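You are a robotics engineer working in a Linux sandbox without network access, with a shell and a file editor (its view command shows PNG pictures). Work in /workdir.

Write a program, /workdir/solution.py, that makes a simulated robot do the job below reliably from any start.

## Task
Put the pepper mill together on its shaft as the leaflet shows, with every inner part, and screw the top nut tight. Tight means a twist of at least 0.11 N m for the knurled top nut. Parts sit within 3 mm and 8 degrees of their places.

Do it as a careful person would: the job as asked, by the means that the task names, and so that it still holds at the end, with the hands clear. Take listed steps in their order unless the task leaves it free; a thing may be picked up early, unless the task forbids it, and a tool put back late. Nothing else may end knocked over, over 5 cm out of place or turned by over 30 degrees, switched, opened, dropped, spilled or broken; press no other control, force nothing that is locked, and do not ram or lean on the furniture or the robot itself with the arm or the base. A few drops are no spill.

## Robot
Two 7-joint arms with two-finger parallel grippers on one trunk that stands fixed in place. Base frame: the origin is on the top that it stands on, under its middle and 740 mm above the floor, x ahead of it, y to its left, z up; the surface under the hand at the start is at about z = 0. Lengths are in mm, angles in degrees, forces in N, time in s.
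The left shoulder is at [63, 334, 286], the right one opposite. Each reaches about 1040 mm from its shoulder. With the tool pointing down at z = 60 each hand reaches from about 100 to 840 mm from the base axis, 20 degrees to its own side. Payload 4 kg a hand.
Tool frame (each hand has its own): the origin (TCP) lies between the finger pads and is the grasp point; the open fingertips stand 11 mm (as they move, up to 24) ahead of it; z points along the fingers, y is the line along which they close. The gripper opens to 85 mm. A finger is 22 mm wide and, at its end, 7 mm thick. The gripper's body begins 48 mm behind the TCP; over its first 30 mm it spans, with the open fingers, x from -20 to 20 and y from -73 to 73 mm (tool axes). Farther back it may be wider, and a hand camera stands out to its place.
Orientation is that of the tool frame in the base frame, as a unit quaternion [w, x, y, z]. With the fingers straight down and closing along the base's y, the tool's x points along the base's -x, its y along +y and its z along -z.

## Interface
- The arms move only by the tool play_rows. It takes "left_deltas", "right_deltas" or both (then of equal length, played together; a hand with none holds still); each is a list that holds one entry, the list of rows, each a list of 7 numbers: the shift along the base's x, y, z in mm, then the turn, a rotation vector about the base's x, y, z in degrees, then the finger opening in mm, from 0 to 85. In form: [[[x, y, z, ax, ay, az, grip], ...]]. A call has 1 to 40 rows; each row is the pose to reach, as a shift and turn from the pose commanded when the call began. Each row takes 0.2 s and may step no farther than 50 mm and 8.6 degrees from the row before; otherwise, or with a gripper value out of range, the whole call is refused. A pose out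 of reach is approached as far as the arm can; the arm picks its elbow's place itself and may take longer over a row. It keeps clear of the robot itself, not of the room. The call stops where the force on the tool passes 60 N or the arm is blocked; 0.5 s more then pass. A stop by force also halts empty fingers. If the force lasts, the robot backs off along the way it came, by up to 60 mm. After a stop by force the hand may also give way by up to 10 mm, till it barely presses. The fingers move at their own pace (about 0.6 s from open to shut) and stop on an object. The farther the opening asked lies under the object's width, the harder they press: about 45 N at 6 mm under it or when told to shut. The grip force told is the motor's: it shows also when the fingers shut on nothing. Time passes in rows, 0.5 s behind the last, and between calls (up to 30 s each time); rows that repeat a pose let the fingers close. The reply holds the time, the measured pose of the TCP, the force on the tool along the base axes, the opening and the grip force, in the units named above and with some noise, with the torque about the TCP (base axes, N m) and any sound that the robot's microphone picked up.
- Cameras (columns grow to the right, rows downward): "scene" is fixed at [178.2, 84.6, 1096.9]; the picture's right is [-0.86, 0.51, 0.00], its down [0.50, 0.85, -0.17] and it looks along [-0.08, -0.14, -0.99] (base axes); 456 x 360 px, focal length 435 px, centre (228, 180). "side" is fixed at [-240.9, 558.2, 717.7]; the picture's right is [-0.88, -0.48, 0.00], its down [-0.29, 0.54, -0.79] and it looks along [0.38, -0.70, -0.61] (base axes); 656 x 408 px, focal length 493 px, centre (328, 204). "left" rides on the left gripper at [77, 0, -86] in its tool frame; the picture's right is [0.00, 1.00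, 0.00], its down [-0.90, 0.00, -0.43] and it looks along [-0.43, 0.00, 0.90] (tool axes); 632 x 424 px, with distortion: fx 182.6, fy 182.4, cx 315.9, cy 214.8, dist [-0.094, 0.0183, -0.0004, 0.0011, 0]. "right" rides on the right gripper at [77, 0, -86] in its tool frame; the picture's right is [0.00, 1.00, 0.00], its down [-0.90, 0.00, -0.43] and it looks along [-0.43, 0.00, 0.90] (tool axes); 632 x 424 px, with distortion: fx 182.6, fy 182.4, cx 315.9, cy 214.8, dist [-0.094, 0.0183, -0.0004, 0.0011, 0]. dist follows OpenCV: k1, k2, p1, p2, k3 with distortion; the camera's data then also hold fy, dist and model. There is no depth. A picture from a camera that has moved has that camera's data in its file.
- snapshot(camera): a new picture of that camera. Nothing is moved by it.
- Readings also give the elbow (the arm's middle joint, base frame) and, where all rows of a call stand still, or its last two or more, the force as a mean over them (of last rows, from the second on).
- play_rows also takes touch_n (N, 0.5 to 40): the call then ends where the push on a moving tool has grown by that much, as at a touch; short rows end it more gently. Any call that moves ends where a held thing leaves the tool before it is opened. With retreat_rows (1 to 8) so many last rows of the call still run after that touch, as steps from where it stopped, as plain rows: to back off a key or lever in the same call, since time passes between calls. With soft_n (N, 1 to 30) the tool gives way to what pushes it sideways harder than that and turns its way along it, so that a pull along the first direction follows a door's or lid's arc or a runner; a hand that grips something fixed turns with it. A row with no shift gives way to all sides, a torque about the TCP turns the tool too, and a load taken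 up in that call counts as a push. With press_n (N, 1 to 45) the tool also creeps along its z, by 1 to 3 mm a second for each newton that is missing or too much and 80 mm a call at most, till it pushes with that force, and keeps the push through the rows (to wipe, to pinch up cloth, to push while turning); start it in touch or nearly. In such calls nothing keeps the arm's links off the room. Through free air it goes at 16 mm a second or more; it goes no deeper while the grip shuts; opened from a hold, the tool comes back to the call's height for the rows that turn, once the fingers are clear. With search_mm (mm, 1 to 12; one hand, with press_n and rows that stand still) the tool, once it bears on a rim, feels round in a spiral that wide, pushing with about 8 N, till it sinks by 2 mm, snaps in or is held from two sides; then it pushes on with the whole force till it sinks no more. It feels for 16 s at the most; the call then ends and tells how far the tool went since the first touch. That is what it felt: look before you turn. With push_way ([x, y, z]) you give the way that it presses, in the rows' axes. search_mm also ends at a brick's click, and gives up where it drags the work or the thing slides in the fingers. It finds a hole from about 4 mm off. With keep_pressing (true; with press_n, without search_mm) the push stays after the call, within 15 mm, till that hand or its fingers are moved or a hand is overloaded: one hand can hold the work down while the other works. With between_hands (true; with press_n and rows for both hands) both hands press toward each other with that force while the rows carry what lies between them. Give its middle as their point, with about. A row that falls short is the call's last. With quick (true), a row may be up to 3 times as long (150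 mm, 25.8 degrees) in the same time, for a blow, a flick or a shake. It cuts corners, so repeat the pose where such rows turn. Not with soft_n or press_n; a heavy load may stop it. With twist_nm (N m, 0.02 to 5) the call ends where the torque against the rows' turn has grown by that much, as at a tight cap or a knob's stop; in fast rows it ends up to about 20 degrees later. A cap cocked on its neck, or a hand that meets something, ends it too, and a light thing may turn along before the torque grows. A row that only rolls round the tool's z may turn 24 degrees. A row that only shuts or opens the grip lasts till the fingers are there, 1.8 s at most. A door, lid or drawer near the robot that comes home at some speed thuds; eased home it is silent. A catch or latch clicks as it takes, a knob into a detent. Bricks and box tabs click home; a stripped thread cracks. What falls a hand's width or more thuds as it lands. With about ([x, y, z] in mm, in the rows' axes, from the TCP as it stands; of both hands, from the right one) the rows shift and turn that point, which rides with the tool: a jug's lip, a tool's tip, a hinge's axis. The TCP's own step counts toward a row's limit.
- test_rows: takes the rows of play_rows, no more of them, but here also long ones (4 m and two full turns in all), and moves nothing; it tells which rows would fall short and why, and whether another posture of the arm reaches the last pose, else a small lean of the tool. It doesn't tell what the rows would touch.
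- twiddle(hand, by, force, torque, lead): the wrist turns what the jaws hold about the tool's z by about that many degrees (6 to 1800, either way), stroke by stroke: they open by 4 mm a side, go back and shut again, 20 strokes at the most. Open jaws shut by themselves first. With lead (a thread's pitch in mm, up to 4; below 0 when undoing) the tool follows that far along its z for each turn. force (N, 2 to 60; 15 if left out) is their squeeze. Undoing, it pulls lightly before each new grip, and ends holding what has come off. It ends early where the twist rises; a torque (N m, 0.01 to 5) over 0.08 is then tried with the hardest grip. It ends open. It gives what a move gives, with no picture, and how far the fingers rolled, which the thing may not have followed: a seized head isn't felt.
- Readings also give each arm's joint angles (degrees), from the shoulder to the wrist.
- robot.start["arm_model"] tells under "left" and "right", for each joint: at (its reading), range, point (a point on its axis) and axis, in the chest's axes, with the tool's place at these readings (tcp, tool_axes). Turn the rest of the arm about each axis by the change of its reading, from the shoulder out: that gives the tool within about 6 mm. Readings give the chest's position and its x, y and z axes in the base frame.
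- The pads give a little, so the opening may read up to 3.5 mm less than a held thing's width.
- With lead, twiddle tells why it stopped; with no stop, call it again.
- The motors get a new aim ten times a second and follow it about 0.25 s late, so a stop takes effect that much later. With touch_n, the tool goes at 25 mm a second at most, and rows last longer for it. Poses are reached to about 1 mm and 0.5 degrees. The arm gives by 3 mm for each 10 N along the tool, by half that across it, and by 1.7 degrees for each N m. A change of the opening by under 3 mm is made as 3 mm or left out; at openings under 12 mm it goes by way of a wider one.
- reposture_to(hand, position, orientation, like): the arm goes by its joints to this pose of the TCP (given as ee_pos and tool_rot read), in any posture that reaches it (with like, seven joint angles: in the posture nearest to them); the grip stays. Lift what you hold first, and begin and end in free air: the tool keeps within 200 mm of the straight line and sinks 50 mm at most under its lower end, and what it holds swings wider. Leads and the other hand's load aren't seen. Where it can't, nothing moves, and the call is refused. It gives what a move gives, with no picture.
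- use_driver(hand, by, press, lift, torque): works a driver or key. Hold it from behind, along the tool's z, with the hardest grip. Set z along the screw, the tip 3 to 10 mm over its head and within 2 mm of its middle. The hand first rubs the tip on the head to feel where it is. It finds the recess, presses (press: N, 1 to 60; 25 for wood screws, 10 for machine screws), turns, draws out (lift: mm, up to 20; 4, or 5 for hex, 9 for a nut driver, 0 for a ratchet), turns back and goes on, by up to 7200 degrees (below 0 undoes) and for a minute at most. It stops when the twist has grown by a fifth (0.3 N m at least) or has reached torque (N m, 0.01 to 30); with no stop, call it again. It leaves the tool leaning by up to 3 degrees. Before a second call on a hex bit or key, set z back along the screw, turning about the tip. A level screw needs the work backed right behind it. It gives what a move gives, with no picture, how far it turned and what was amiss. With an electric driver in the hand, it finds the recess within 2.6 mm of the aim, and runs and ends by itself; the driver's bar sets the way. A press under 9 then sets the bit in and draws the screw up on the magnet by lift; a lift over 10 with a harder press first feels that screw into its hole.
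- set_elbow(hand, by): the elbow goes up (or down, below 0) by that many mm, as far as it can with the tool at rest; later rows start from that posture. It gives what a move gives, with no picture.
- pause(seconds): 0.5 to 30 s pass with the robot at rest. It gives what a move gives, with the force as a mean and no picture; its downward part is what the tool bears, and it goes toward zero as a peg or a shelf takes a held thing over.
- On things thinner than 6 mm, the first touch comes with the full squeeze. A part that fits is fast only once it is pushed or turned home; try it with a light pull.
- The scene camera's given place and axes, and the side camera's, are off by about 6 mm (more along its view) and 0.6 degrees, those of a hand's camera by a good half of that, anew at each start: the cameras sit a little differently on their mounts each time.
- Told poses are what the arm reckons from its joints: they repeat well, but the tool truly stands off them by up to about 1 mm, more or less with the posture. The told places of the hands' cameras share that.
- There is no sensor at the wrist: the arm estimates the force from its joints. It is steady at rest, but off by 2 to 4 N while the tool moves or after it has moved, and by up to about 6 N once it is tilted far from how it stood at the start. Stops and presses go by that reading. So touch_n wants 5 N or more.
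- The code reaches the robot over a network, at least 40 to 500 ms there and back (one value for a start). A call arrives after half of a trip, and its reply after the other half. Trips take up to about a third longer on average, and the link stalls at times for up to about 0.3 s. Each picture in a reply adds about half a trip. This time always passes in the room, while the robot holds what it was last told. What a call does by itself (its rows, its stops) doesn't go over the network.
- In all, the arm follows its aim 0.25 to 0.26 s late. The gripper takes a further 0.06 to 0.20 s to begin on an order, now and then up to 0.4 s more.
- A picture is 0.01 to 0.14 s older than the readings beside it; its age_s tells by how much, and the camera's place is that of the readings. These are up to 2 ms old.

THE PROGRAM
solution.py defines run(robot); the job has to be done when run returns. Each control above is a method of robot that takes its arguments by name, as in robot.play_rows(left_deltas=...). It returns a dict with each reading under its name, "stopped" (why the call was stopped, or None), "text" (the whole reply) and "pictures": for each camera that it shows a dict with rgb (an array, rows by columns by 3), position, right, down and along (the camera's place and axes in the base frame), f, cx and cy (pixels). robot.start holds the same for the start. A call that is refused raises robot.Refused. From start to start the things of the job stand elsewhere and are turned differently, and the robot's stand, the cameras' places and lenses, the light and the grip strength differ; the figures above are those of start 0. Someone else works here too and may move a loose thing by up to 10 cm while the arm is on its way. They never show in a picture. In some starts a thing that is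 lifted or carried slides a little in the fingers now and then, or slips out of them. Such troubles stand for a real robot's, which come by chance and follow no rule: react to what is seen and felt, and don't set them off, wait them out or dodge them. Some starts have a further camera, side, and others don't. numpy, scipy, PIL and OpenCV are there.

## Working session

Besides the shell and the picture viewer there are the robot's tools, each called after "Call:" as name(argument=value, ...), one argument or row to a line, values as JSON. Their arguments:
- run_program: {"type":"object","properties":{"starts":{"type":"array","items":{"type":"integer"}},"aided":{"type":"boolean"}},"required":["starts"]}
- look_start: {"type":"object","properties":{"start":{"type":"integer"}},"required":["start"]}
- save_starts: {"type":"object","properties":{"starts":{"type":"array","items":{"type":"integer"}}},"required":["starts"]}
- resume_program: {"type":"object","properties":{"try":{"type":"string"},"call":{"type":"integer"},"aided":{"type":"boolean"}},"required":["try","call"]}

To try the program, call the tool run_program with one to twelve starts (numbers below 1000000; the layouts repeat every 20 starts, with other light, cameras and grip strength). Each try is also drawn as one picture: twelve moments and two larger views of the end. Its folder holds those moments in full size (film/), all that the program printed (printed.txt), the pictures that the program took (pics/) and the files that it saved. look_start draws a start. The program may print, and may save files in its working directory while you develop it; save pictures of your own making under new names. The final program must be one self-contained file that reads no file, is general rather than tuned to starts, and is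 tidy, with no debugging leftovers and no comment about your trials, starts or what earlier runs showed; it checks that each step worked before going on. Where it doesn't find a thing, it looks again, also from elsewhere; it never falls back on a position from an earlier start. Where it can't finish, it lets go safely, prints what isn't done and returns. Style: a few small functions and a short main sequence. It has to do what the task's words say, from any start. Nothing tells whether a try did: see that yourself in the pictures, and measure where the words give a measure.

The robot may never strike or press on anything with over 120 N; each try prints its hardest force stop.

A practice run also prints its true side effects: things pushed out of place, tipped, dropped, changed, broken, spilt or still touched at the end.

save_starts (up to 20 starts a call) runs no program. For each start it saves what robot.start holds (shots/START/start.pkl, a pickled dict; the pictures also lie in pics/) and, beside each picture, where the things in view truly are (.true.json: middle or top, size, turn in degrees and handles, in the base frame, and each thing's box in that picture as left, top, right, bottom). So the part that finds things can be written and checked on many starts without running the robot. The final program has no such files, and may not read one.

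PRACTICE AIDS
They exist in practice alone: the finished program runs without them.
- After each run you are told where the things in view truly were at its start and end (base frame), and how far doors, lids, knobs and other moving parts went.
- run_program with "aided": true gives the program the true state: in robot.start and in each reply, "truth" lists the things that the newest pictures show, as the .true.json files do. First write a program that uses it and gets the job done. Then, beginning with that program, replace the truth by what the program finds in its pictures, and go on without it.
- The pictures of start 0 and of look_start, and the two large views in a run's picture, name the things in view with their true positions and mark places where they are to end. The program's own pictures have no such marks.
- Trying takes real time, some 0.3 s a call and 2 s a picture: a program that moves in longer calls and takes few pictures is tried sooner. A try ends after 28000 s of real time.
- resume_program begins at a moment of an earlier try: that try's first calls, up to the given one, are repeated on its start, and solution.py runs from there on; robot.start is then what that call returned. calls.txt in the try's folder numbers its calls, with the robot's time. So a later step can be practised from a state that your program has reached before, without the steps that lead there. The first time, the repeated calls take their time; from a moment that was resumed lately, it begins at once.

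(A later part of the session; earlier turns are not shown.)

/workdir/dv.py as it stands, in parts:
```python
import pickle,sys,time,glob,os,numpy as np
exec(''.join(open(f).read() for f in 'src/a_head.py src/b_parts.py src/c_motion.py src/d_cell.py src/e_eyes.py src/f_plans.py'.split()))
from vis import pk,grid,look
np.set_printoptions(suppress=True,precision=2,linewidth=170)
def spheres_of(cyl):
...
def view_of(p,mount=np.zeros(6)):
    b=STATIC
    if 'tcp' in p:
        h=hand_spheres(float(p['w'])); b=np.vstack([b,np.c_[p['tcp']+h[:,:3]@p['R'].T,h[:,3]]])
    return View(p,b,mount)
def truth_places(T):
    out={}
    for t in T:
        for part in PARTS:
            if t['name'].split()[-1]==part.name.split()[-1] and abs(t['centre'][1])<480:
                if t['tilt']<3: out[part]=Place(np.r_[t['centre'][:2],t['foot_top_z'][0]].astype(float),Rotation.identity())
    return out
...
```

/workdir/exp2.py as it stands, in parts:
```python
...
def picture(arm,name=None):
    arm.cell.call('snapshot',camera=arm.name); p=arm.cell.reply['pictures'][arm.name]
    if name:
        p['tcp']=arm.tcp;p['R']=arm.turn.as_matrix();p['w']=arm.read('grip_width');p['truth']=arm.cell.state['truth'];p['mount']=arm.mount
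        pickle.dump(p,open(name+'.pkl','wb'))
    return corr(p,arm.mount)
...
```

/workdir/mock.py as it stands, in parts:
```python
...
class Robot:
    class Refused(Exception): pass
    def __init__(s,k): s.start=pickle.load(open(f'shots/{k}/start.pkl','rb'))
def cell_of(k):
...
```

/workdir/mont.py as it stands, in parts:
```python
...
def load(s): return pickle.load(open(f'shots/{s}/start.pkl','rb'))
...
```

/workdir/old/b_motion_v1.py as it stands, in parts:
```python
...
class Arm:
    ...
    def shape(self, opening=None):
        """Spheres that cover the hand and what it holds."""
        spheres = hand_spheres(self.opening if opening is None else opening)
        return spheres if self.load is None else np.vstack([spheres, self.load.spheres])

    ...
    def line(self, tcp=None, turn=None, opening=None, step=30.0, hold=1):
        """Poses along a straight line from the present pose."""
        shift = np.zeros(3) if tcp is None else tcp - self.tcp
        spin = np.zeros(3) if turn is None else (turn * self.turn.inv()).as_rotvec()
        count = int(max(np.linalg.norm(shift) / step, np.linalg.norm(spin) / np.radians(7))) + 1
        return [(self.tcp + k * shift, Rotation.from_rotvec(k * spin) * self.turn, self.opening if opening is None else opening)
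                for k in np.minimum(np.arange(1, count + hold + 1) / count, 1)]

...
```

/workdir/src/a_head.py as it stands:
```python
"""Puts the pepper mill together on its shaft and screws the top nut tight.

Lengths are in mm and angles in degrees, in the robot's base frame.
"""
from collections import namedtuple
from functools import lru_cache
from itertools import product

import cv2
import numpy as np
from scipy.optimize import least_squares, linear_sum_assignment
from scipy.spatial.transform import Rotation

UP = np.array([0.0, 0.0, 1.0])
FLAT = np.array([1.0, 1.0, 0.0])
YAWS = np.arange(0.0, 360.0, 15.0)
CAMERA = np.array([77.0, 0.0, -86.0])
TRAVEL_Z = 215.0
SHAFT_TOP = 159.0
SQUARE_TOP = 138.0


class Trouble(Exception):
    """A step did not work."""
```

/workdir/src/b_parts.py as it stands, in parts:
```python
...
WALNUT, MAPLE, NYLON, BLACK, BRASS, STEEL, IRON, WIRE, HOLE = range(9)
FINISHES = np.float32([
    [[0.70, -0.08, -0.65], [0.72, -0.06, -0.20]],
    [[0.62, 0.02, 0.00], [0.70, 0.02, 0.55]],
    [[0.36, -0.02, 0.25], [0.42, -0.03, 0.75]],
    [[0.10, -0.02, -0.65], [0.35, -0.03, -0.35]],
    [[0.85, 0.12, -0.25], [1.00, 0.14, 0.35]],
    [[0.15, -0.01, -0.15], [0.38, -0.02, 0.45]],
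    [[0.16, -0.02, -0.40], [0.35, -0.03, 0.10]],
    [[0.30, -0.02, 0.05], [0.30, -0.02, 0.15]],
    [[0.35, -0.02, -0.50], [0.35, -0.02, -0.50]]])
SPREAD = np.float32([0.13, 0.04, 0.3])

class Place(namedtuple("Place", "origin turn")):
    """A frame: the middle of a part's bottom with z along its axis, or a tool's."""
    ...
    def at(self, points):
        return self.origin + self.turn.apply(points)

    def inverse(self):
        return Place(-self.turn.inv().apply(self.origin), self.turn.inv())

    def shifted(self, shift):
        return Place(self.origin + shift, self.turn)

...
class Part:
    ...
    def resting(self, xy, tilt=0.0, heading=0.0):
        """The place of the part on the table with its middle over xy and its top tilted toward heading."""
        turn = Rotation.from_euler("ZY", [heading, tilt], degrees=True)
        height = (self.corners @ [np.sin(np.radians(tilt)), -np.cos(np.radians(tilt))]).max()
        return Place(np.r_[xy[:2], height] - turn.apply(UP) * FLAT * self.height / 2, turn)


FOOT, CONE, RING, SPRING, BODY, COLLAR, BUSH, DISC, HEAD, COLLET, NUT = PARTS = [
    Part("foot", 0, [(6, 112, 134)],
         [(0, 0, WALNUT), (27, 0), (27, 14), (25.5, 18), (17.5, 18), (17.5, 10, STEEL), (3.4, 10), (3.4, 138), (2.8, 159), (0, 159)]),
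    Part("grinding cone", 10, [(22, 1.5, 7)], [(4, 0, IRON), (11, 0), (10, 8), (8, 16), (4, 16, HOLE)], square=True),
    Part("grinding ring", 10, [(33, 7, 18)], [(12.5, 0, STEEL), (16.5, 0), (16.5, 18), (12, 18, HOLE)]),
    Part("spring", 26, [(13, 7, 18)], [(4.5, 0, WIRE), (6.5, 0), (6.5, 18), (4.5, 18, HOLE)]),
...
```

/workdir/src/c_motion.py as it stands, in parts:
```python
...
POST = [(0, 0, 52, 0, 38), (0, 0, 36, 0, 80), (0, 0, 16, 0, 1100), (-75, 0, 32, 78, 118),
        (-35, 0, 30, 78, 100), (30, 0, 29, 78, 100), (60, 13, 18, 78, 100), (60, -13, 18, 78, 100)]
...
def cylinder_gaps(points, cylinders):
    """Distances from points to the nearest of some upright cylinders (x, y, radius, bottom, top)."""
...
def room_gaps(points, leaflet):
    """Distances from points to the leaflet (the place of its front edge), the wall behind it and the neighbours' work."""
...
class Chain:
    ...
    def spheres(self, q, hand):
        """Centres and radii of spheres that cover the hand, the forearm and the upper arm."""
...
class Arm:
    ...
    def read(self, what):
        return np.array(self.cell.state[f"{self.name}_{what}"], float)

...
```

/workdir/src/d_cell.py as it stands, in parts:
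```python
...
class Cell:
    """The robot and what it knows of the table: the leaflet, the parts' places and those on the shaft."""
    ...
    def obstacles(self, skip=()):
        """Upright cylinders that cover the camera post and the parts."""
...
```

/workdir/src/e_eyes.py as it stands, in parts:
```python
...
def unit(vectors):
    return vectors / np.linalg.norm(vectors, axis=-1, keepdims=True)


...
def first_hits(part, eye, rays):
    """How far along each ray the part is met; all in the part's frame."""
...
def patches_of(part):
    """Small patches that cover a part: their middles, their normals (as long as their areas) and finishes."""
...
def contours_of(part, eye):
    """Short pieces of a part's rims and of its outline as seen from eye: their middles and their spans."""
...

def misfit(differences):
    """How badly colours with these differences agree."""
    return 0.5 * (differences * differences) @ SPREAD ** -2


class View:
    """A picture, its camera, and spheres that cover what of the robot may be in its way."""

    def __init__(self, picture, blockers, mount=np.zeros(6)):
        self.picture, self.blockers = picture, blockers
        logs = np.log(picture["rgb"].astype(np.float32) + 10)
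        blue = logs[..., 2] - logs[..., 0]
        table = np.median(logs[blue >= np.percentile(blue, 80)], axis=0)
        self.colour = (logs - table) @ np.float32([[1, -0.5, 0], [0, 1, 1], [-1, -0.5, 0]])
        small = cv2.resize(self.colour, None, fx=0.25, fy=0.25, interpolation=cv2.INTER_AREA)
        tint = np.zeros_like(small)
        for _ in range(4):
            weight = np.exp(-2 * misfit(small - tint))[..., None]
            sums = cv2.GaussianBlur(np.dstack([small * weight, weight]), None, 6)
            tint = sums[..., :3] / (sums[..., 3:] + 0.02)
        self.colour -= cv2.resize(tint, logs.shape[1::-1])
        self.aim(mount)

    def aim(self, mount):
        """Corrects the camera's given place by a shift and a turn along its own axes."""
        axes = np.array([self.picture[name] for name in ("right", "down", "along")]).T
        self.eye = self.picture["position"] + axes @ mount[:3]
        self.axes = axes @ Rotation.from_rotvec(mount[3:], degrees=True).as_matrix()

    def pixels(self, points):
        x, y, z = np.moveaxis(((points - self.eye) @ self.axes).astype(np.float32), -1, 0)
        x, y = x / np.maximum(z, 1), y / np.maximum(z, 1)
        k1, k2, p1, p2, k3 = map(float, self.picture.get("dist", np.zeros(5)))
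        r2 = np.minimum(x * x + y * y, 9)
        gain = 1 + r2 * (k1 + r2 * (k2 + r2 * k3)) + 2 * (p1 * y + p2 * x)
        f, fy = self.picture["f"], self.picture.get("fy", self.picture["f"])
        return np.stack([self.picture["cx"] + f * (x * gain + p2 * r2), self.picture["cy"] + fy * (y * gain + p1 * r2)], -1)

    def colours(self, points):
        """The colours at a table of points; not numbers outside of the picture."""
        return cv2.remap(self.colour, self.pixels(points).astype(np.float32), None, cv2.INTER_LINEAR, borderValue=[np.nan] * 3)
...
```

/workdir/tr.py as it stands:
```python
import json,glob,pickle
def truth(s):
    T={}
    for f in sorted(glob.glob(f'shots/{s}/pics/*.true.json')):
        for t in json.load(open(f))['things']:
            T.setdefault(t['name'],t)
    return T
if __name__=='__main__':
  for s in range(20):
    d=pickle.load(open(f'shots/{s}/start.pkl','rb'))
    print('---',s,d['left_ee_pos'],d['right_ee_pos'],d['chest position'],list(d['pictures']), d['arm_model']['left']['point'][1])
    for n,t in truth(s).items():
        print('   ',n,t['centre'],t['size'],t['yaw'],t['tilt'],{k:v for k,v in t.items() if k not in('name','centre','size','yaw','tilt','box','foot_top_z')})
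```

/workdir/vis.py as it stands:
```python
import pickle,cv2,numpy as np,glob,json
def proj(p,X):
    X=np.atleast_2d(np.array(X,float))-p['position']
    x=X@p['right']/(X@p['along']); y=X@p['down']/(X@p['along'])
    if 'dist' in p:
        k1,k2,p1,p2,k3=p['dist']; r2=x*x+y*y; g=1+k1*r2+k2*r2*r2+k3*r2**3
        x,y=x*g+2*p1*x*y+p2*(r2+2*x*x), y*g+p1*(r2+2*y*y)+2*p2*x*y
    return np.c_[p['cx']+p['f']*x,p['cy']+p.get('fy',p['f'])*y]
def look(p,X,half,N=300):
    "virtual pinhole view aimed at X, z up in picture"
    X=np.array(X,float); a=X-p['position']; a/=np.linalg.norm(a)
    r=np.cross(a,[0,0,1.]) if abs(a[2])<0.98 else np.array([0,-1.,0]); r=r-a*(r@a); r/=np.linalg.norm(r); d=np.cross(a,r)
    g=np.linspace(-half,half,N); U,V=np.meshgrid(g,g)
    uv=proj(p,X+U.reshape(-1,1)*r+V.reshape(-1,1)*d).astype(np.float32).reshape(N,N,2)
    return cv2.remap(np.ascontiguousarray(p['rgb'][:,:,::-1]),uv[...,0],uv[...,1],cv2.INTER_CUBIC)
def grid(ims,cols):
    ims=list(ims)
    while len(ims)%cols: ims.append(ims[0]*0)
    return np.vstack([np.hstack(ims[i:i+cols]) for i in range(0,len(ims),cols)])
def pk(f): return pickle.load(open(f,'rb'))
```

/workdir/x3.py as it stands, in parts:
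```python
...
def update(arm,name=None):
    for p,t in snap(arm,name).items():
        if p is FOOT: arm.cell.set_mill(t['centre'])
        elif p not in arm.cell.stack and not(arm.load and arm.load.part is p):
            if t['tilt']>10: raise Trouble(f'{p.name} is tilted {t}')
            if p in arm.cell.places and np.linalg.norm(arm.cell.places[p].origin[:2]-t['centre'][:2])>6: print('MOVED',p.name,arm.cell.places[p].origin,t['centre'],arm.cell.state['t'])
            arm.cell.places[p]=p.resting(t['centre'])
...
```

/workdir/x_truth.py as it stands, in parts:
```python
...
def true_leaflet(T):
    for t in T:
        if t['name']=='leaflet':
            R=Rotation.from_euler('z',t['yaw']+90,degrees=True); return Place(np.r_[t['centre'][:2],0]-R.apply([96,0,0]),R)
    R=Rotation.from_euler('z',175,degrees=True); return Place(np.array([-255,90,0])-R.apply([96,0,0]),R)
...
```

View /workdir/v/a.png

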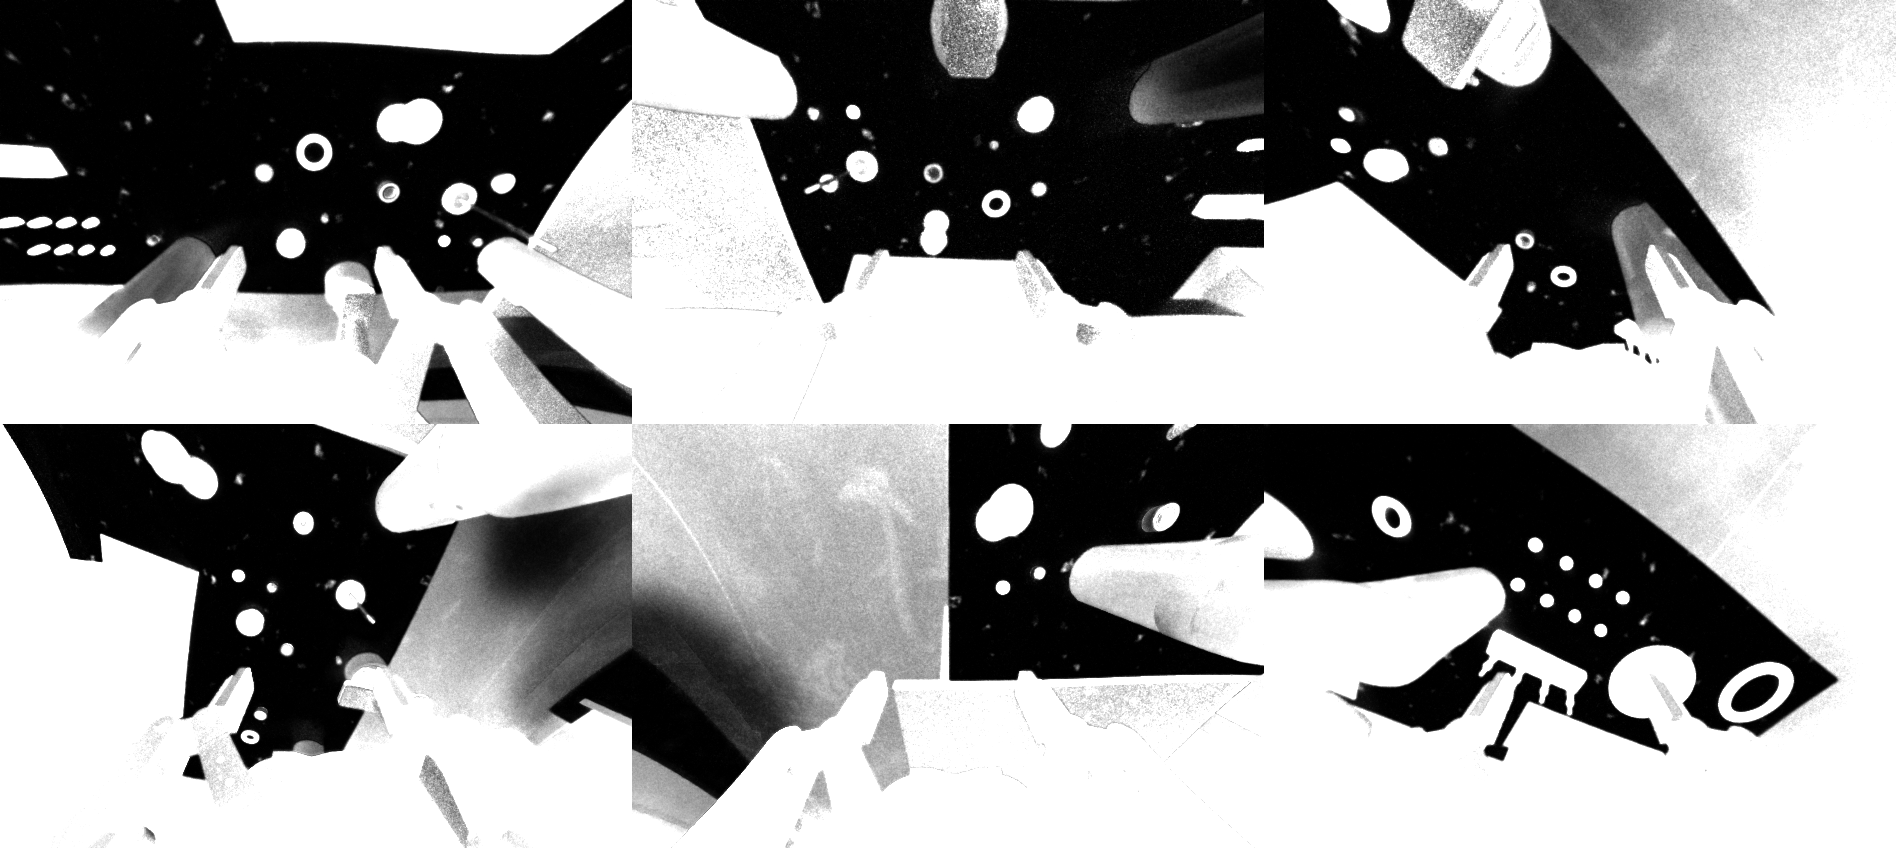

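```bash
cd /workdir; cat e6.py | head -30; python3 - <<'EOF'
from tr import truth
import numpy as np
import matplotlib
EOF
python3 - <<'EOF'
import cv2,numpy as np
from tr import truth
names='foot cone ring spring body collar bush disc head collet nut'.split()
im=np.full((800,1200,3),255,np.uint8); P=lambda x,y:(int(600-y),int(560-x))
for s in range(20):
    for t in truth(s).values():
        n=t['name'].split()[-1]
        if n in names and abs(t['centre'][1])<480: cv2.circle(im,P(*t['centre'][:2]),int(t['size'][0]/2),(0,0,255) if s==16 else (0,140,0) if n=='foot' else (0,0,0),1)
        elif n!='leaflet': cv2.circle(im,P(*t['centre'][:2]),4,(255,0,0),-1)
for x,y,r in ((60,330,46),(60,-330,46),(0,0,52)): cv2.circle(im,P(x,y),r,(200,0,200),3)
for x in range(-200,600,100): cv2.line(im,P(x,600),P(x,-600),(220,220,220)); cv2.putText(im,str(x),P(x,595),0,.5,0)
for y in range(-500,600,100): cv2.line(im,P(560,y),P(-240,y),(220,220,220)); cv2.putText(im,str(y),P(-230,y),0,.5,0)
cv2.imwrite('v/a.png',im)
EOF
```

```text
GRIP={'foot':(6,118),'cone':(22,1.5),'ring':(33,7),'spring':(13,7),'body':(33,79),'collar':(51,1.5),'bush':(32,8),'disc':(30,1.5),'head':(52,10),'collet':(21,1.5),'nut':(21,2)}
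SURVEY=[((300,70),300,180),((135,20),340,0),((10,135),300,60),((180,210),350,270),((300,300),300,90),((200,450),320,150)]
def grips(n,P):
    d,tz=GRIP[n]; yaws,leans=[g.ravel() for g in np.meshgrid(np.arange(0,360,15.),[0,15,-15,30,-30,45,-45.])]
    R=attitude(yaws,leans); tip=fingertip(d); l=np.radians(leans)
    at=np.c_[-np.clip(leans*.35,-9,9),0*l,0*l+tip-1]
    T=P-R.apply(at); T[:,2]=tz+11*abs(np.sin(l))+tip*np.cos(l)
    ax=R.as_matrix(); back=T-70*ax[:,:,2]; top=back.copy(); top[:,2]=np.maximum(215,T[:,2]+90)
    return np.stack([top,(top+back)/2,back,T-45*ax[:,:,2],T-22*ax[:,:,2],T],1),R,yaws,leans
def run(robot):
    c=Cell(robot)
    for k in('scene','side','left','right'):
        if k in robot.start['pictures']: pickle.dump(dict(robot.start['pictures'][k],truth=robot.start['truth']),open(f'start_{k}.pkl','wb'))
    if not hasattr(c,'leaflet'): c.leaflet=(-170,0,180)
    for a in c.arms:
        a.move(np.array([min(a.tcp[0],380),a.tcp[1],max(a.tcp[2],340)]))
    for a in sorted(c.arms,key=lambda a:-a.side*a.tcp[1]): a.park()
    c.call('snapshot',camera='scene'); pickle.dump(dict(c.reply['pictures']['scene'],truth=c.state['truth']),open('parked_scene.pkl','wb'))
    def upd():
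        for t in c.state['truth']:
            n=t['name'].split()[-1]
            if n in SIZE:
                if n in c.pos and np.linalg.norm(c.pos[n][:2]-t['centre'][:2])>2: print('MOVED',n,c.pos[n],t['centre'],c.state['t'])
                c.pos[n]=np.array([*t['centre'][:2],0.])
    for a in c.arms:
        for k,((x,y),h,yaw) in enumerate(SURVEY):
            ok=a.hover(np.array([x,y*a.side]),h,yaw*a.side)
            if ok: picture(a,f'sv_{a.name}{k}'); upd()
            else: print('no view',a.name,k)
    for n in sorted(c.pos,key=lambda n:c.pos[n][1]):Traceback (most recent call last):
  File "<stdin>", line 3, in <module>
ModuleNotFoundError: No module named 'matplotlib'
```

View /workdir/v/a.png

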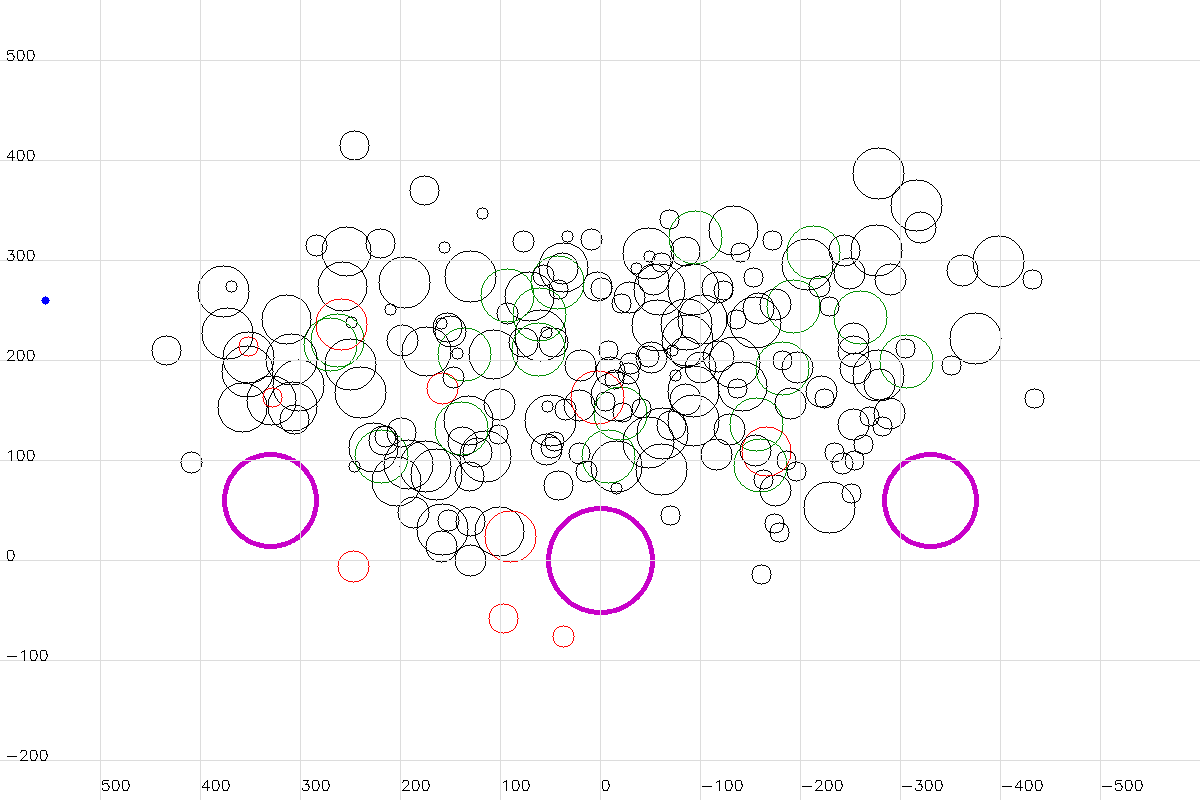

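```bash
cd /workdir
python3 - <<'EOF'
s=open('src/b_parts.py').read()
a=s.index('FINISHES = np'); b=s.index('SPREAD =')
s=s[:a]+'''FINISHES = np.float32([
    [[0.72, -0.08, -0.80], [0.78, -0.07, -0.32]],
    [[0.64, 0.01, 0.00], [0.71, 0.02, 0.50]],
    [[0.42, -0.03, 0.15], [0.48, -0.03, 0.65]],
    [[0.15, -0.02, -0.70], [0.39, -0.04, -0.42]],
    [[0.95, 0.13, -0.35], [1.08, 0.13, 0.22]],
    [[0.16, -0.01, -0.25], [0.45, -0.03, 0.35]],
    [[0.18, -0.03, -0.42], [0.39, -0.04, 0.10]],
    [[0.33, -0.02, 0.00], [0.35, -0.02, 0.10]],
    [[0.40, -0.03, -0.45], [0.40, -0.03, -0.45]]])
'''+s[b:]
open('src/b_parts.py','w').write(s)
s=open('src/e_eyes.py').read()
s=s[:s.index('def misfit')]+'''def misfit(differences):
    """How badly colours with these differences agree."""
    return 0.5 * (differences * differences) @ SPREAD ** -2


def colours_against_table(rgb):
    """The warmth, greenness and brightness of each pixel against those of the bare table around it."""
    logs = np.log(rgb.astype(np.float32) + 10)
    blue = logs[..., 2] - logs[..., 0]
    colours = (logs - np.median(logs[blue >= np.percentile(blue, 80)], axis=0)) @ np.float32([[1, -0.5, 0], [0, 1, 1], [-1, -0.5, 0]])
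    small, tint = cv2.resize(colours, None, fx=0.25, fy=0.25, interpolation=cv2.INTER_AREA), 0
    for _ in range(3):
        weight = np.exp(-2 * misfit(small - tint))[..., None]
        sums = cv2.GaussianBlur(np.dstack([small * weight, weight]), None, 6)
        tint = sums[..., :3] / (sums[..., 3:] + 0.03)
    return colours - cv2.resize(tint, logs.shape[1::-1])


class View:
    """A picture, its camera, and spheres that cover what of the robot may be in its way."""

    def __init__(self, picture, blockers, mount=np.zeros(6)):
        self.picture, self.blockers, self.image = picture, blockers, colours_against_table(picture["rgb"])
        self.aim(mount)

    def aim(self, mount):
        """Corrects the camera's given place by a shift and a turn along its own axes."""
        axes = np.array([self.picture[name] for name in ("right", "down", "along")]).T
        self.eye = self.picture["position"] + axes @ mount[:3]
        self.axes = axes @ Rotation.from_rotvec(mount[3:], degrees=True).as_matrix()

    def pixels(self, points):
        x, y, z = np.moveaxis(((points - self.eye) @ self.axes).astype(np.float32), -1, 0)
        x, y = x / np.maximum(z, 1), y / np.maximum(z, 1)
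        k1, k2, p1, p2, k3 = map(float, self.picture.get("dist", np.zeros(5)))
        r2 = np.minimum(x * x + y * y, 9)
        gain = 1 + r2 * (k1 + r2 * (k2 + r2 * k3)) + 2 * (p1 * y + p2 * x)
        f, fy = self.picture["f"], self.picture.get("fy", self.picture["f"])
        return np.stack([self.picture["cx"] + f * (x * gain + p2 * r2), self.picture["cy"] + fy * (y * gain + p1 * r2)], -1)

    def colours(self, points):
        """The colours at a table of points; not numbers outside of the picture."""
        if not points.size:
            return points
        return cv2.remap(self.image, np.float32(self.pixels(points)), None, cv2.INTER_LINEAR, borderValue=[np.nan] * 3)

    def rays(self, points):
        """Directions and distances from the camera to points."""
        far = np.linalg.norm(points - self.eye, axis=-1)
        return (points - self.eye) / far[..., None], far

    def shows(self, points, things=None):
        """Which points are in the picture, and hidden neither by the robot nor by the things."""
        (rays, far), (toward, near), radii = self.rays(points), self.rays(self.blockers[:, :3]), self.blockers[:, 3]
        size = np.array(self.image.shape[1::-1])
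        shown = (np.abs(self.pixels(points) - size / 2) < size / 2 - 2).all(1)
        cones = np.where(near > radii + 25, np.sqrt(np.abs(1 - (radii / near) ** 2)), 2)
        shown[shown] = ~((rays[shown] @ toward.T > cones) & (far[shown, None] > near)).any(1)
        for part, place in (things or {}).items():
            hits = first_hits(part, place.inverse().at(self.eye), rays[shown] @ place.turn.as_matrix())
            shown[shown] = hits > far[shown] - 0.5
        return shown

    def shows_well(self, part, place):
        """Whether the camera looks down at most of a part's lower end."""
        points = place.at(part.spheres[part.spheres[:, 2] < 50, :3])
        return self.rays(place.origin)[0][2] < -0.6 and self.shows(points).mean() > 0.8


class Sketch:
    """What a view should show of some things: shaded patches, pairs of points astride contours, and table around them."""

    def __init__(self, view, things, others, on_table):
        self.view, self.hiding = view, {**others, **things}
        self.add_patches(things)
        self.add_contours(things, on_table)
        self.size = self.areas.sum() + self.lengths.sum()

    def add_patches(self, things):
        rows = [(place.at(patches_of(part)[0]), place.turn.apply(patches_of(part)[1]), patches_of(part)[2])
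                for part, place in things.items()]
        points, normals, finishes = map(np.concatenate, zip(*rows))
        rays, far = self.view.rays(points)
        areas = -(rays * normals).sum(1) * (self.view.picture["f"] / far) ** 2
        seen = areas > 0
        seen[seen] = self.view.shows(points[seen], self.hiding)
        rays, normals, shades = rays[seen], unit(normals[seen]), FINISHES[finishes[seen]]
        upward = np.clip(0.5 + rays[:, 2] - 2 * (rays * normals).sum(1) * normals[:, 2], 0, 1)
        self.points, self.areas = points[seen], areas[seen]
        self.shades = shades[:, 0] + np.float32(upward[:, None]) * (shades[:, 1] - shades[:, 0])

    def add_contours(self, things, on_table):
        view, rows = self.view, []
        for part, place in things.items():
            points, spans = contours_of(part, place.inverse().at(view.eye))
            rows.append((place.at(points), place.turn.apply(spans)))
        points, spans = map(np.concatenate, zip(*rows))
        seen = view.shows(points, self.hiding)
        points, (rays, far) = points[seen], view.rays(points[seen])
        across = np.cross(rays, spans[seen])
        pixel = unit(across) * far[:, None] / view.picture["f"]
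        self.pairs = points + 0.7 * pixel, points - 0.7 * pixel
        self.lengths = np.linalg.norm(across, axis=1) * view.picture["f"] / far
        halo = np.vstack([points + 2.5 * pixel, points - 2.5 * pixel])
        bare = view.shows(view.eye + 3 * (halo - view.eye), self.hiding) & on_table
        self.halo, self.halo_areas = halo[bare], 3 * np.tile(self.lengths, 2)[bare]

    def scores(self, shifts):
        """How much better than bare table the things explain the picture, at each of the shifts."""
        faces, halo, inner, outer = (self.view.colours(points + shifts[:, None]) for points in (self.points, self.halo, *self.pairs))
        terms = ((np.minimum(misfit(faces), 4) - np.minimum(misfit(faces - self.shades), 6), self.areas),
                 (-np.clip(misfit(halo) - 1, 0, 3), self.halo_areas),
                 (10 * np.sqrt(np.linalg.norm(inner - outer, axis=-1)) - 3, self.lengths))
        return sum(np.nan_to_num(term) @ weights for term, weights in terms)


Match = namedtuple("Match", "shift score quality")


def match(views, things, reach, others=None, axes=np.eye(3)[:2], on_table=True):
    """The shift along axes, within about reach, at which the things fit the views best."""
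    sketches = [Sketch(view, things, others or {}, on_table) for view in views]
    best, step, count = np.zeros(3), reach / 3, 3
    while step > reach / 60:
        shifts = best + step * np.array(list(product(range(-count, count + 1), repeat=len(axes)))) @ axes
        scores = sum(sketch.scores(shifts) for sketch in sketches)
        best, step, count = shifts[scores.argmax()], step / 2.5, 2
    return Match(best, scores.max(), scores.max() / (sum(sketch.size for sketch in sketches) + 20))


def floor_map(views, height, slack):
    """For each point of GRID, from -1 to 1: how many views show bare table there, or something else within slack."""
    points, votes, weights = (GRID + height * UP).reshape(-1, 3), 0.0, 1e-9
    for view in views:
        rays, far = view.rays(points)
        shown = rays[:, 2] < -0.55
        shown[shown] = view.shows(points[shown])
        weight = (shown * rays[:, 2] ** 4 * (view.picture["f"] / far) ** 2).reshape(GRID.shape[:2])
        stuff = (misfit(view.colours(GRID + height * UP)) > 2) & (weight > 0)
        near = cv2.distanceTransform(np.uint8(~stuff), cv2.DIST_L2, 5) * GRID_STEP <= slack
        votes, weights = votes + weight * (2 * near - 1), weights + weight
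    return np.float32(votes / weights)
'''
open('src/e_eyes.py','w').write(s)
s=open('src/a_head.py').read()
s=s.replace('SQUARE_TOP = 138.0\n','''SQUARE_TOP = 138.0
GRID_STEP = 3.0
GRID = np.stack(np.meshgrid(np.arange(-450, 600, GRID_STEP), np.arange(-540, 541, GRID_STEP), 0.0, indexing="ij"), -1)[:, :, 0]
''')
open('src/a_head.py','w').write(s)
EOF
cat > src/g_finding.py <<'EOF'
# ---------------------------------------------------------------- finding things

def find_leaflet(views):
    """The place of the middle of the leaflet's front edge, with x pointing away from the robot; or None."""
    floor, best = floor_map(views, 0, 0), (0.6, None)
    offsets = np.stack(np.meshgrid(*[np.arange(-95, 96) * GRID_STEP] * 2, 0.0, indexing="ij"), -1)[:, :, 0]
    for heading in [*np.arange(-40, 41, 1.5), *np.arange(140, 221, 1.5)]:
        turn = Rotation.from_euler("z", heading, degrees=True)
        back, side, _ = np.moveaxis(offsets @ turn.as_matrix(), -1, 0)
        edge = np.where((back > 0) & (np.abs(side) < 210), 1, -1 - 2 * (back > 0)) * (np.abs(back) < 21) * (np.abs(side) < 270)
        fits = cv2.filter2D(floor, -1, np.float32(edge / np.abs(edge).sum()), borderType=cv2.BORDER_CONSTANT)
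        fits *= (np.abs(GRID[..., 1]) < 280) & (GRID @ turn.apply([1, 0, 0]) > 60)
        if fits.max() > best[0]:
            best = fits.max(), Place(GRID.reshape(-1, 3)[fits.argmax()], turn)
    return best[1]


def blobs(cell, views, slack):
    """The middles and radii of the small things on the table that are not accounted for."""
    stuff = floor_map(views, 9, slack) > 0.2
    points = GRID[stuff] + 9 * UP
    stuff[stuff] = (cylinder_gaps(points, cell.obstacles() + [arm.chain.base for arm in cell.arms]) > 2 + slack) & (
        (room_gaps(points, cell.leaflet) > -5) | (np.abs(points[:, 1]) > 485))
    boxes = cv2.connectedComponentsWithStats(np.uint8(stuff))[2][1:, :4]
    return [((GRID[row, column] + GRID[row + rows - 1, column + columns - 1]) / 2, max(rows, columns) * GRID_STEP / 2 - slack)
            for column, row, columns, rows in boxes]


def best_views(views, part, place, count=3):
    """The nearest of the views that show a part well."""
    return sorted((view for view in views if view.shows_well(part, place)), key=lambda view: view.rays(place.origin)[1])[:count]
EOF
sed -i 's#src/e_eyes.py src/f_plans.py#src/e_eyes.py src/f_plans.py src/g_finding.py#' dv.py
cat > t.py <<'EOF'
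from dv import *
from tr import truth
exec(open('x_truth.py').read())
for s in range(20):
    p=pk(f'shots/{s}/start.pkl')['pictures']['scene']; t=time.time(); L=find_leaflet([view_of(p)]); T=true_leaflet(list(truth(s).values()))
    print(s,L and (T.inverse().at(L.origin),round((L.turn*T.turn.inv()).as_rotvec(degrees=True)[2],1)),round(time.time()-t,1))
EOF
python3 t.py
```

```text
0 (array([  0.7, -17.1,   0. ]), np.float64(0.5)) 0.7
1 None 0.7
2 (array([-10.5,  39. ,   0. ]), np.float64(1.5)) 0.7
3 (array([-9.7, -0.9,  0. ]), np.float64(0.0)) 0.7
4 (array([-5.,  2.,  0.]), np.float64(-1.0)) 0.7
5 (array([-9. ,  4.6,  0. ]), np.float64(0.5)) 0.7
6 (array([-10.2,   5.9,   0. ]), np.float64(0.5)) 0.7
7 (array([  2.9, -12.5,   0. ]), np.float64(-0.5)) 0.7
8 (array([-14.1,   2.1,   0. ]), np.float64(-1.5)) 0.7
9 None 0.7
10 (array([7.3, 7.2, 0. ]), np.float64(1.0)) 0.7
11 (array([ 2.9, -0.1,  0. ]), np.float64(0.5)) 0.7
12 (array([1.4, 8.1, 0. ]), np.float64(0.5)) 0.7
13 None 0.7
14 (array([9.6, 4. , 0. ]), np.float64(-0.5)) 0.7
15 (array([-0.1,  4.1,  0. ]), np.float64(0.5)) 0.7
16 (array([ 8.8, -1.6,  0. ]), np.float64(-0.5)) 0.7
17 (array([-1.5, -0.1,  0. ]), np.float64(-0.5)) 0.6
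18 (array([ 7.5, 26. ,  0. ]), np.float64(0.5)) 0.7
19 (array([ 9.4, -9.5,  0. ]), np.float64(0.5)) 0.7
```

```bash
cd /workdir; python3 - <<'EOF'
s=open('src/e_eyes.py').read()
s=s.replace("np.moveaxis(((points - self.eye) @ self.axes).astype(np.float32), -1, 0)","np.moveaxis((points - self.eye) @ self.axes, -1, 0)").replace('map(float, self.picture.get("dist", np.zeros(5)))','self.picture.get("dist", np.zeros(5))')
open('src/e_eyes.py','w').write(s)
EOF
cat >> src/g_finding.py <<'EOF'


def judge(cell, views, part, place, reach, count=3):
    """The place near this one where a part fits the best views, and how well."""
    views = best_views(views, part, place, count)
    others = {other: cell.places[other] for other in (FOOT, BODY, HEAD) if other is not part and other in cell.places}
    found = match(views, {part: place}, reach, others) if views else Match(np.zeros(3), 0.0, 0.0)
    if np.linalg.norm(found.shift) > 4 and found.quality > 0:
        place = place.shifted(found.shift)
        found = match(views, {part: place}, 3, others)
    return place.shifted(found.shift), found


def identify(cell, views, slack, count):
    """Gives each part that has no place the blob that it fits best, standing upright."""
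    wanted, spots = [part for part in PARTS if part not in cell.places], blobs(cell, views, slack)
    scores, places = np.zeros((len(wanted), len(spots))), {}
    for (i, part), (j, (middle, radius)) in product(enumerate(wanted), enumerate(spots)):
        if 0.7 * part.radius - slack - 2 < radius < part.radius + 0.5 * part.height + 6:
            places[i, j], found = judge(cell, views, part, part.resting(middle), 6 + slack + max(radius - part.radius, 0), count)
            scores[i, j] = found.score * (found.quality > FAIR)
            if DEBUG is not None: DEBUG.append((part, middle, radius, places[i, j], found))
    for i, j in zip(*linear_sum_assignment(scores, maximize=True)):
        if scores[i, j] > 0:
            cell.places[wanted[i]] = places[i, j]


def calibrate(cell, views):
    """How a camera sits on its mount, from where its views show the same parts."""
    marks = [part for part in (FOOT, RING, COLLAR, BUSH, DISC, HEAD, COLLET) if part in cell.places]
    middles = np.array([cell.places[part].origin + min(part.height, 18) * UP for part in marks]).reshape(-1, 3)

    def misses(x):
        for view in views:
            view.aim(x[:6])
        points = middles + np.c_[x[6:].reshape(-1, 2), np.zeros(len(marks))]
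        return np.r_[np.ravel([view.pixels(points[k]) - pixel for view, k, pixel in sightings]) / 0.15, x[:3] / 3, x[3:6] / 0.4, x[6:] / 10]

    x = np.zeros(6 + 2 * len(marks))
    for reach in (20, 3):
        sightings = []
        for view, (k, part) in product(views, enumerate(marks)):
            place, found = judge(cell, [view], part, cell.places[part].shifted([*x[6 + 2 * k:8 + 2 * k], 0]), reach)
            if found.quality > GOOD:
                sightings.append((view, k, view.pixels(place.origin + middles[k, 2] * UP)))
        x = least_squares(misses, x, loss="soft_l1").x
        misses(x)
    if DEBUG is not None: print('   cal', x[:6], len(sightings), np.median(np.abs(misses(x))) * .15)
    return x[:6]
EOF
cat >> dv.py <<'EOF'
FAIR,GOOD,DEBUG=0.3,1.0,[]
exec(open('x_truth.py').read().replace('np.set_printoptions','dict'))
class Robot:
    class Refused(Exception): pass
    def __init__(s,k): s.start=pickle.load(open(f'shots/{k}/start.pkl','rb'))
EOF
cat > t.py <<'EOF'
from dv import *
from tr import truth
for st in (8,14,16,3):
    t0=time.time(); cell=Cell(Robot(st)); V={a:[view_of(pk(f)) for f in sorted(glob.glob(f'runs/010_start{st}/sv_{a}*.pkl'))] for a in ('left','right')}
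    views=V['left']+V['right']; T={}
    for v in views: T.update(truth_places(v.picture['truth']))
    cell.leaflet=find_leaflet(views); t1=time.time()
    identify(cell,views,9,1); t2=time.time(); print(st,len(DEBUG),{p.name[-5:]:round(np.linalg.norm(cell.places[p].origin-T[p].origin)) if p in cell.places else None for p in T})
    for a in V: calibrate(cell,V[a])
    t3=time.time(); cell.leaflet=L=find_leaflet(views); TL=true_leaflet(list(truth(st).values())); print('   leaflet',TL.inverse().at(L.origin))
    cell.places.clear(); DEBUG.clear(); identify(cell,views,0,3)
    print('  ',len(DEBUG),{p.name[-5:]:round(np.linalg.norm(cell.places[p].origin-T[p].origin),1) if p in cell.places else None for p in T},np.diff([t0,t1,t2,t3,time.time()]))
    for p in T:
        rows=[d for d in DEBUG if d[0] is p]; good=[d for d in rows if np.linalg.norm(d[3].origin-T[p].origin)<6]; bad=sorted([d for d in rows if np.linalg.norm(d[3].origin-T[p].origin)>=6],key=lambda d:-d[4].score)[:2]
        nm=lambda d:([q.name[-5:] for q in T if np.linalg.norm(d[1]-T[q].origin)<20] or [d[1][:2]])[0]
        print('      ',p.name,[(round(d[2]),round(d[4].score),round(d[4].quality,2)) for d in good],'| as',[(nm(d),round(d[4].score),round(d[4].quality,2)) for d in bad])
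    DEBUG.clear()
EOF
python3 t.py 2>&1 | sed 's/np.float64//g;s/array//g'
```

```text
8 224 {'foot': 7, ' cone': 5, ' ring': 4, 'pring': 5, 'body': 5, 'ollar': 6, ' bush': 7, ' disc': 6, 'head': 4, 'ollet': None, 'p nut': 8}
   cal [ 5.86  0.45  2.95 -0.06 -0.39  0.04] 24 0.08197288536555192
   cal [-3.59 -1.61 -2.46  0.54  0.21 -0.42] 27 0.09641162323346465
   leaflet [0.94 2.34 0.  ]
   173 {'foot': (0.3), ' cone': (1.1), ' ring': (1.2), 'pring': (1.7), 'body': (1.1), 'ollar': (1.2), ' bush': (0.6), ' disc': (1.6), 'head': (1.9), 'ollet': (0.9), 'p nut': (0.5)} [1.39 2.38 1.6  4.67]
       foot [(30, 7835, (2.41))] | as [('head', 104, (0.03)), ('body', -1861, (-0.51))]
       grinding cone [(12, 888, (2.36))] | as [('p nut', 462, (0.85)), ('pring', 460, (0.78))]
       grinding ring [(18, 2365, (2.07))] | as [(([447., 525.]), 0, 0.0), (' bush', -154, (-0.14))]
       spring [(8, 292, (0.8))] | as [(' cone', 483, (1.52)), (([ 6., 54.]), 269, (0.88))]
       body [(32, 7005, (1.66))] | as [(([447., 525.]), 0, 0.0), (([456., 180.]), -3268, (-1.68))]
       collar [(28, 6490, (3.39))] | as [(([447., 525.]), 0, 0.0), (([ 546., -249.]), -1592, (-1.97))]
       guide bush [(18, 3782, (3.49))] | as [(' ring', 650, (0.57)), ('foot', 159, (0.15))]
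       drive disc [(16, 2254, (2.45))] | as [(' ring', 322, (0.33)), (([447., 525.]), 0, 0.0)]
       head [(30, 6418, (2.91))] | as [('body', 3003, (1.29)), ('foot', 901, (0.42))]
       collet [(12, 889, (1.85))] | as [(([447., 525.]), 0, 0.0), (([ 69. , 532.5]), -113, (-0.4))]
       top nut [(10, 941, (2.16))] | as [(' cone', 528, (1.75)), (' bush', 527, (1.18))]
14 227 {'foot': 3, ' cone': 4, ' ring': 6, 'pring': 5, 'body': 4, 'ollar': 3, ' bush': 2, ' disc': 3, 'head': 4, 'ollet': 5, 'p nut': 5}
   cal [ 0.28  3.11  5.16  0.04  0.12 -0.28] 27 0.08749319266212296
   cal [ 2.02  1.32 -5.74  0.08  0.22  0.04] 29 0.0616971483478857
   leaflet [ 1.11 -0.21  0.  ]
   171 {'foot': (1.0), ' cone': (1.9), ' ring': (0.7), 'pring': (293.8), 'body': (0.5), 'ollar': (1.7), ' bush': (0.5), ' disc': (1.0), 'head': (0.7), 'ollet': (0.3), 'p nut': (0.1)} [1.29 2.3  1.75 4.46]
       foot [(28, 8490, (2.49))] | as [('head', 1097, (0.3)), ('body', -1273, (-0.42))]
       grinding cone [(10, 1416, (2.49))] | as [('p nut', 554, (1.0)), (' disc', 289, (0.48))]
       grinding ring [(18, 2427, (2.16))] | as [(' bush', 39, (0.04)), (([438., 525.]), 0, 0.0)]
       spring [(8, 268, (0.78))] | as [(([  21. , -298.5]), 311, (1.1)), ('p nut', 263, (0.73))]
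       body [(44, 8306, (2.03))] | as [(([438., 525.]), 0, 0.0), ('head', -2946, (-0.68))]
       collar [(28, 6652, (3.56))] | as [(([438., 525.]), 0, 0.0), (([568.5, 274.5]), -1301, (-2.72))]
       guide bush [(16, 4236, (4.02))] | as [('foot', 831, (0.8)), (' ring', 582, (0.52))]
       drive disc [(14, 2590, (2.63))] | as [(([  21. , -298.5]), 314, (0.67)), (' ring', 89, (0.09))]
       head [(27, 6854, (2.95))] | as [('body', 3339, (1.71)), ('foot', 1007, (0.5))]
       collet [(12, 1237, (2.55))] | as [(([438., 525.]), 0, 0.0), (([489., 534.]), 0, 0.0)]
       top nut [(10, 855, (1.94))] | as [(' cone', 677, (1.54)), (' disc', 608, (1.28))]
16 319 {'foot': 6, ' cone': 2, ' ring': 3, 'pring': 151, 'body': 2, 'ollar': 3, ' bush': 0, ' disc': 2, 'head': 1, 'ollet': 1, 'p nut': 656}
   cal [-1.65  0.21  3.38  0.04 -0.02  0.47] 30 0.05147506115461042
   cal [ 2.34 -0.36  1.85  0.34  0.29  0.25] 18 0.04263425184983305
   leaflet [-3.41  0.34  0.  ]
   230 {'foot': (0.8), ' cone': (1.1), ' ring': (1.0), 'pring': (148.6), 'body': (1.1), 'ollar': (0.7), ' bush': (1.3), ' disc': (1.3), 'head': (2.0), 'ollet': (1.3), 'p nut': (1.7)} [1.34 2.94 1.41 5.36]
       foot [(30, 8785, (2.44))] | as [('head', 1369, (0.42)), (([-243.,  348.]), -1414, (-1.33))]
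       grinding cone [(10, 1240, (2.8))] | as [('p nut', 732, (1.29)), (([ 18. , 301.5]), 426, (1.22))]
       grinding ring [(20, 2935, (2.87))] | as [(([-304.5, -123. ]), 0, 0.0), (([-79.5,   3. ]), 0, 0.0)]
       spring [(8, 374, (1.12))] | as [(' cone', 674, (2.15)), ('p nut', 441, (1.17))]
       body [(32, 8122, (1.82))] | as [('head', -2985, (-0.72)), ('foot', -6412, (-1.46))]
       collar [(28, 6241, (3.45))] | as [('foot', -2581, (-1.38)), ('head', -3674, (-2.02))]
       guide bush [(18, 4065, (3.71))] | as [(' ring', 459, (0.49)), (([-304.5, -123. ]), 0, 0.0)]
       drive disc [(16, 2349, (3.13))] | as [(' cone', 477, (0.76)), (' ring', 395, (0.49))]
       head [(28, 6093, (2.8))] | as [('body', 2502, (1.14)), ('foot', 2355, (1.03))]
       collet [(12, 1444, (2.81))] | as [(([-304.5, -123. ]), 0, 0.0), (([  12., -354.]), 0, 0.0)]
       top nut [(9, 849, (1.87))] | as [(([ 18. , 301.5]), 759, (2.47)), (([  19.5, -300. ]), 682, (2.17))]
3 291 {'foot': 3, ' cone': 4, ' ring': 1, 'pring': 1, 'body': 3, 'ollar': 4, ' bush': 3, ' disc': 3, 'head': 2, 'ollet': 3, 'p nut': 3}
   cal [-0.27 -1.52 -3.19  0.08  0.   -0.32] 25 0.07689389842676526
   cal [-1.35  1.84  0.26 -0.16  0.2  -0.3 ] 27 0.06856421311808958
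   leaflet [-0.75  0.21  0.  ]
   150 {'foot': (0.7), ' cone': (1.1), ' ring': (1.4), 'pring': (1.2), 'body': (0.4), 'ollar': (0.4), ' bush': (0.4), ' disc': (0.3), 'head': (0.5), 'ollet': (0.4), 'p nut': (0.2)} [1.36 2.79 1.68 4.55]
       foot [(30, 9316, (2.56))] | as [('head', 1259, (0.38)), ('body', -2619, (-0.72))]
       grinding cone [(10, 1123, (1.95))] | as [('p nut', 629, (1.14)), ('pring', 524, (0.96))]
       grinding ring [(18, 2123, (2.07))] | as [(' bush', 94, (0.09)), (([139.5, 531. ]), -891, (-2.36))]
       spring [(9, 689, (1.91))] | as [(([  18. , -301.5]), 333, (1.19)), (([ 19.5, 300. ]), 289, (0.99))]
       body [(30, 7530, (1.72))] | as [('head', -658, (-0.18)), (([261., 534.]), -4593, (-1.66))]
       collar [(30, 6223, (3.55))] | as [(([261., 534.]), -1538, (-1.37)), ('foot', -2598, (-1.38))]
       guide bush [(18, 3797, (3.62))] | as [(' ring', 528, (0.52)), ('foot', 473, (0.42))]
       drive disc [(15, 2605, (2.79))] | as [(' ring', 472, (0.53)), (([ 69., 531.]), -315, (-0.65))]
       head [(28, 5285, (2.53))] | as [('body', 3143, (1.46)), ('foot', 2094, (0.93))]
       collet [(12, 1125, (2.33))] | as [(([474., 537.]), 0, 0.0), (([ 69., 531.]), -122, (-0.45))]
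       top nut [(9, 984, (2.24))] | as [(' cone', 798, (1.73)), (([ 19.5, 300. ]), 718, (2.32))]
```

```bash
cd /workdir; cat > t.py <<'EOF'
from dv import *
ims=[]
for st in (14,16):
    cell=Cell(Robot(st)); V={a:[view_of(pk(f)) for f in sorted(glob.glob(f'runs/010_start{st}/sv_{a}*.pkl'))] for a in ('left','right')}
    print([a.chain.base for a in cell.arms],cell.arms[0].chain.axis[0],cell.arms[0].chain.point[:2])
    views=V['left']+V['right']; cell.leaflet=find_leaflet(views); identify(cell,views,9,1)
    for a in V: calibrate(cell,V[a])
    f=floor_map(views,9,0); im=cv2.cvtColor(np.uint8(127+127*f),cv2.COLOR_GRAY2BGR); im=cv2.resize(im,None,fx=2.5,fy=2.5,interpolation=cv2.INTER_NEAREST)
    for x,y,r,*_ in POST+[a.chain.base for a in cell.arms]: cv2.circle(im,(int((y+541.5)/3*2.5),int((x+451.5)/3*2.5)),int(r/3*2.5),(0,0,255))
    ims.append(im)
cv2.imwrite('v/a.png',grid(ims,2))
EOF
python3 t.py
```

```text
[(np.float64(60.0), np.float64(329.8), 48, 0, 335), (np.float64(60.0), np.float64(-330.2), 48, 0, 335)] [ 0.  0. -1.] [[ 60.  329.8 157.5]
 [ 64.2 333.2 285.8]]
   cal [ 0.28  3.11  5.16  0.04  0.12 -0.28] 27 0.08749319266212296
   cal [ 2.02  1.32 -5.74  0.08  0.22  0.04] 29 0.0616971483478857
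[(np.float64(60.0), np.float64(330.2), 48, 0, 335), (np.float64(60.0), np.float64(-329.8), 48, 0, 335)] [ 0.  0. -1.] [[ 60.  330.2 157.7]
 [ 58.8 335.4 286. ]]
   cal [-1.65  0.21  3.38  0.04 -0.02  0.47] 30 0.05147506115461042
   cal [ 2.34 -0.36  1.85  0.34  0.29  0.25] 18 0.04263425184983305
```

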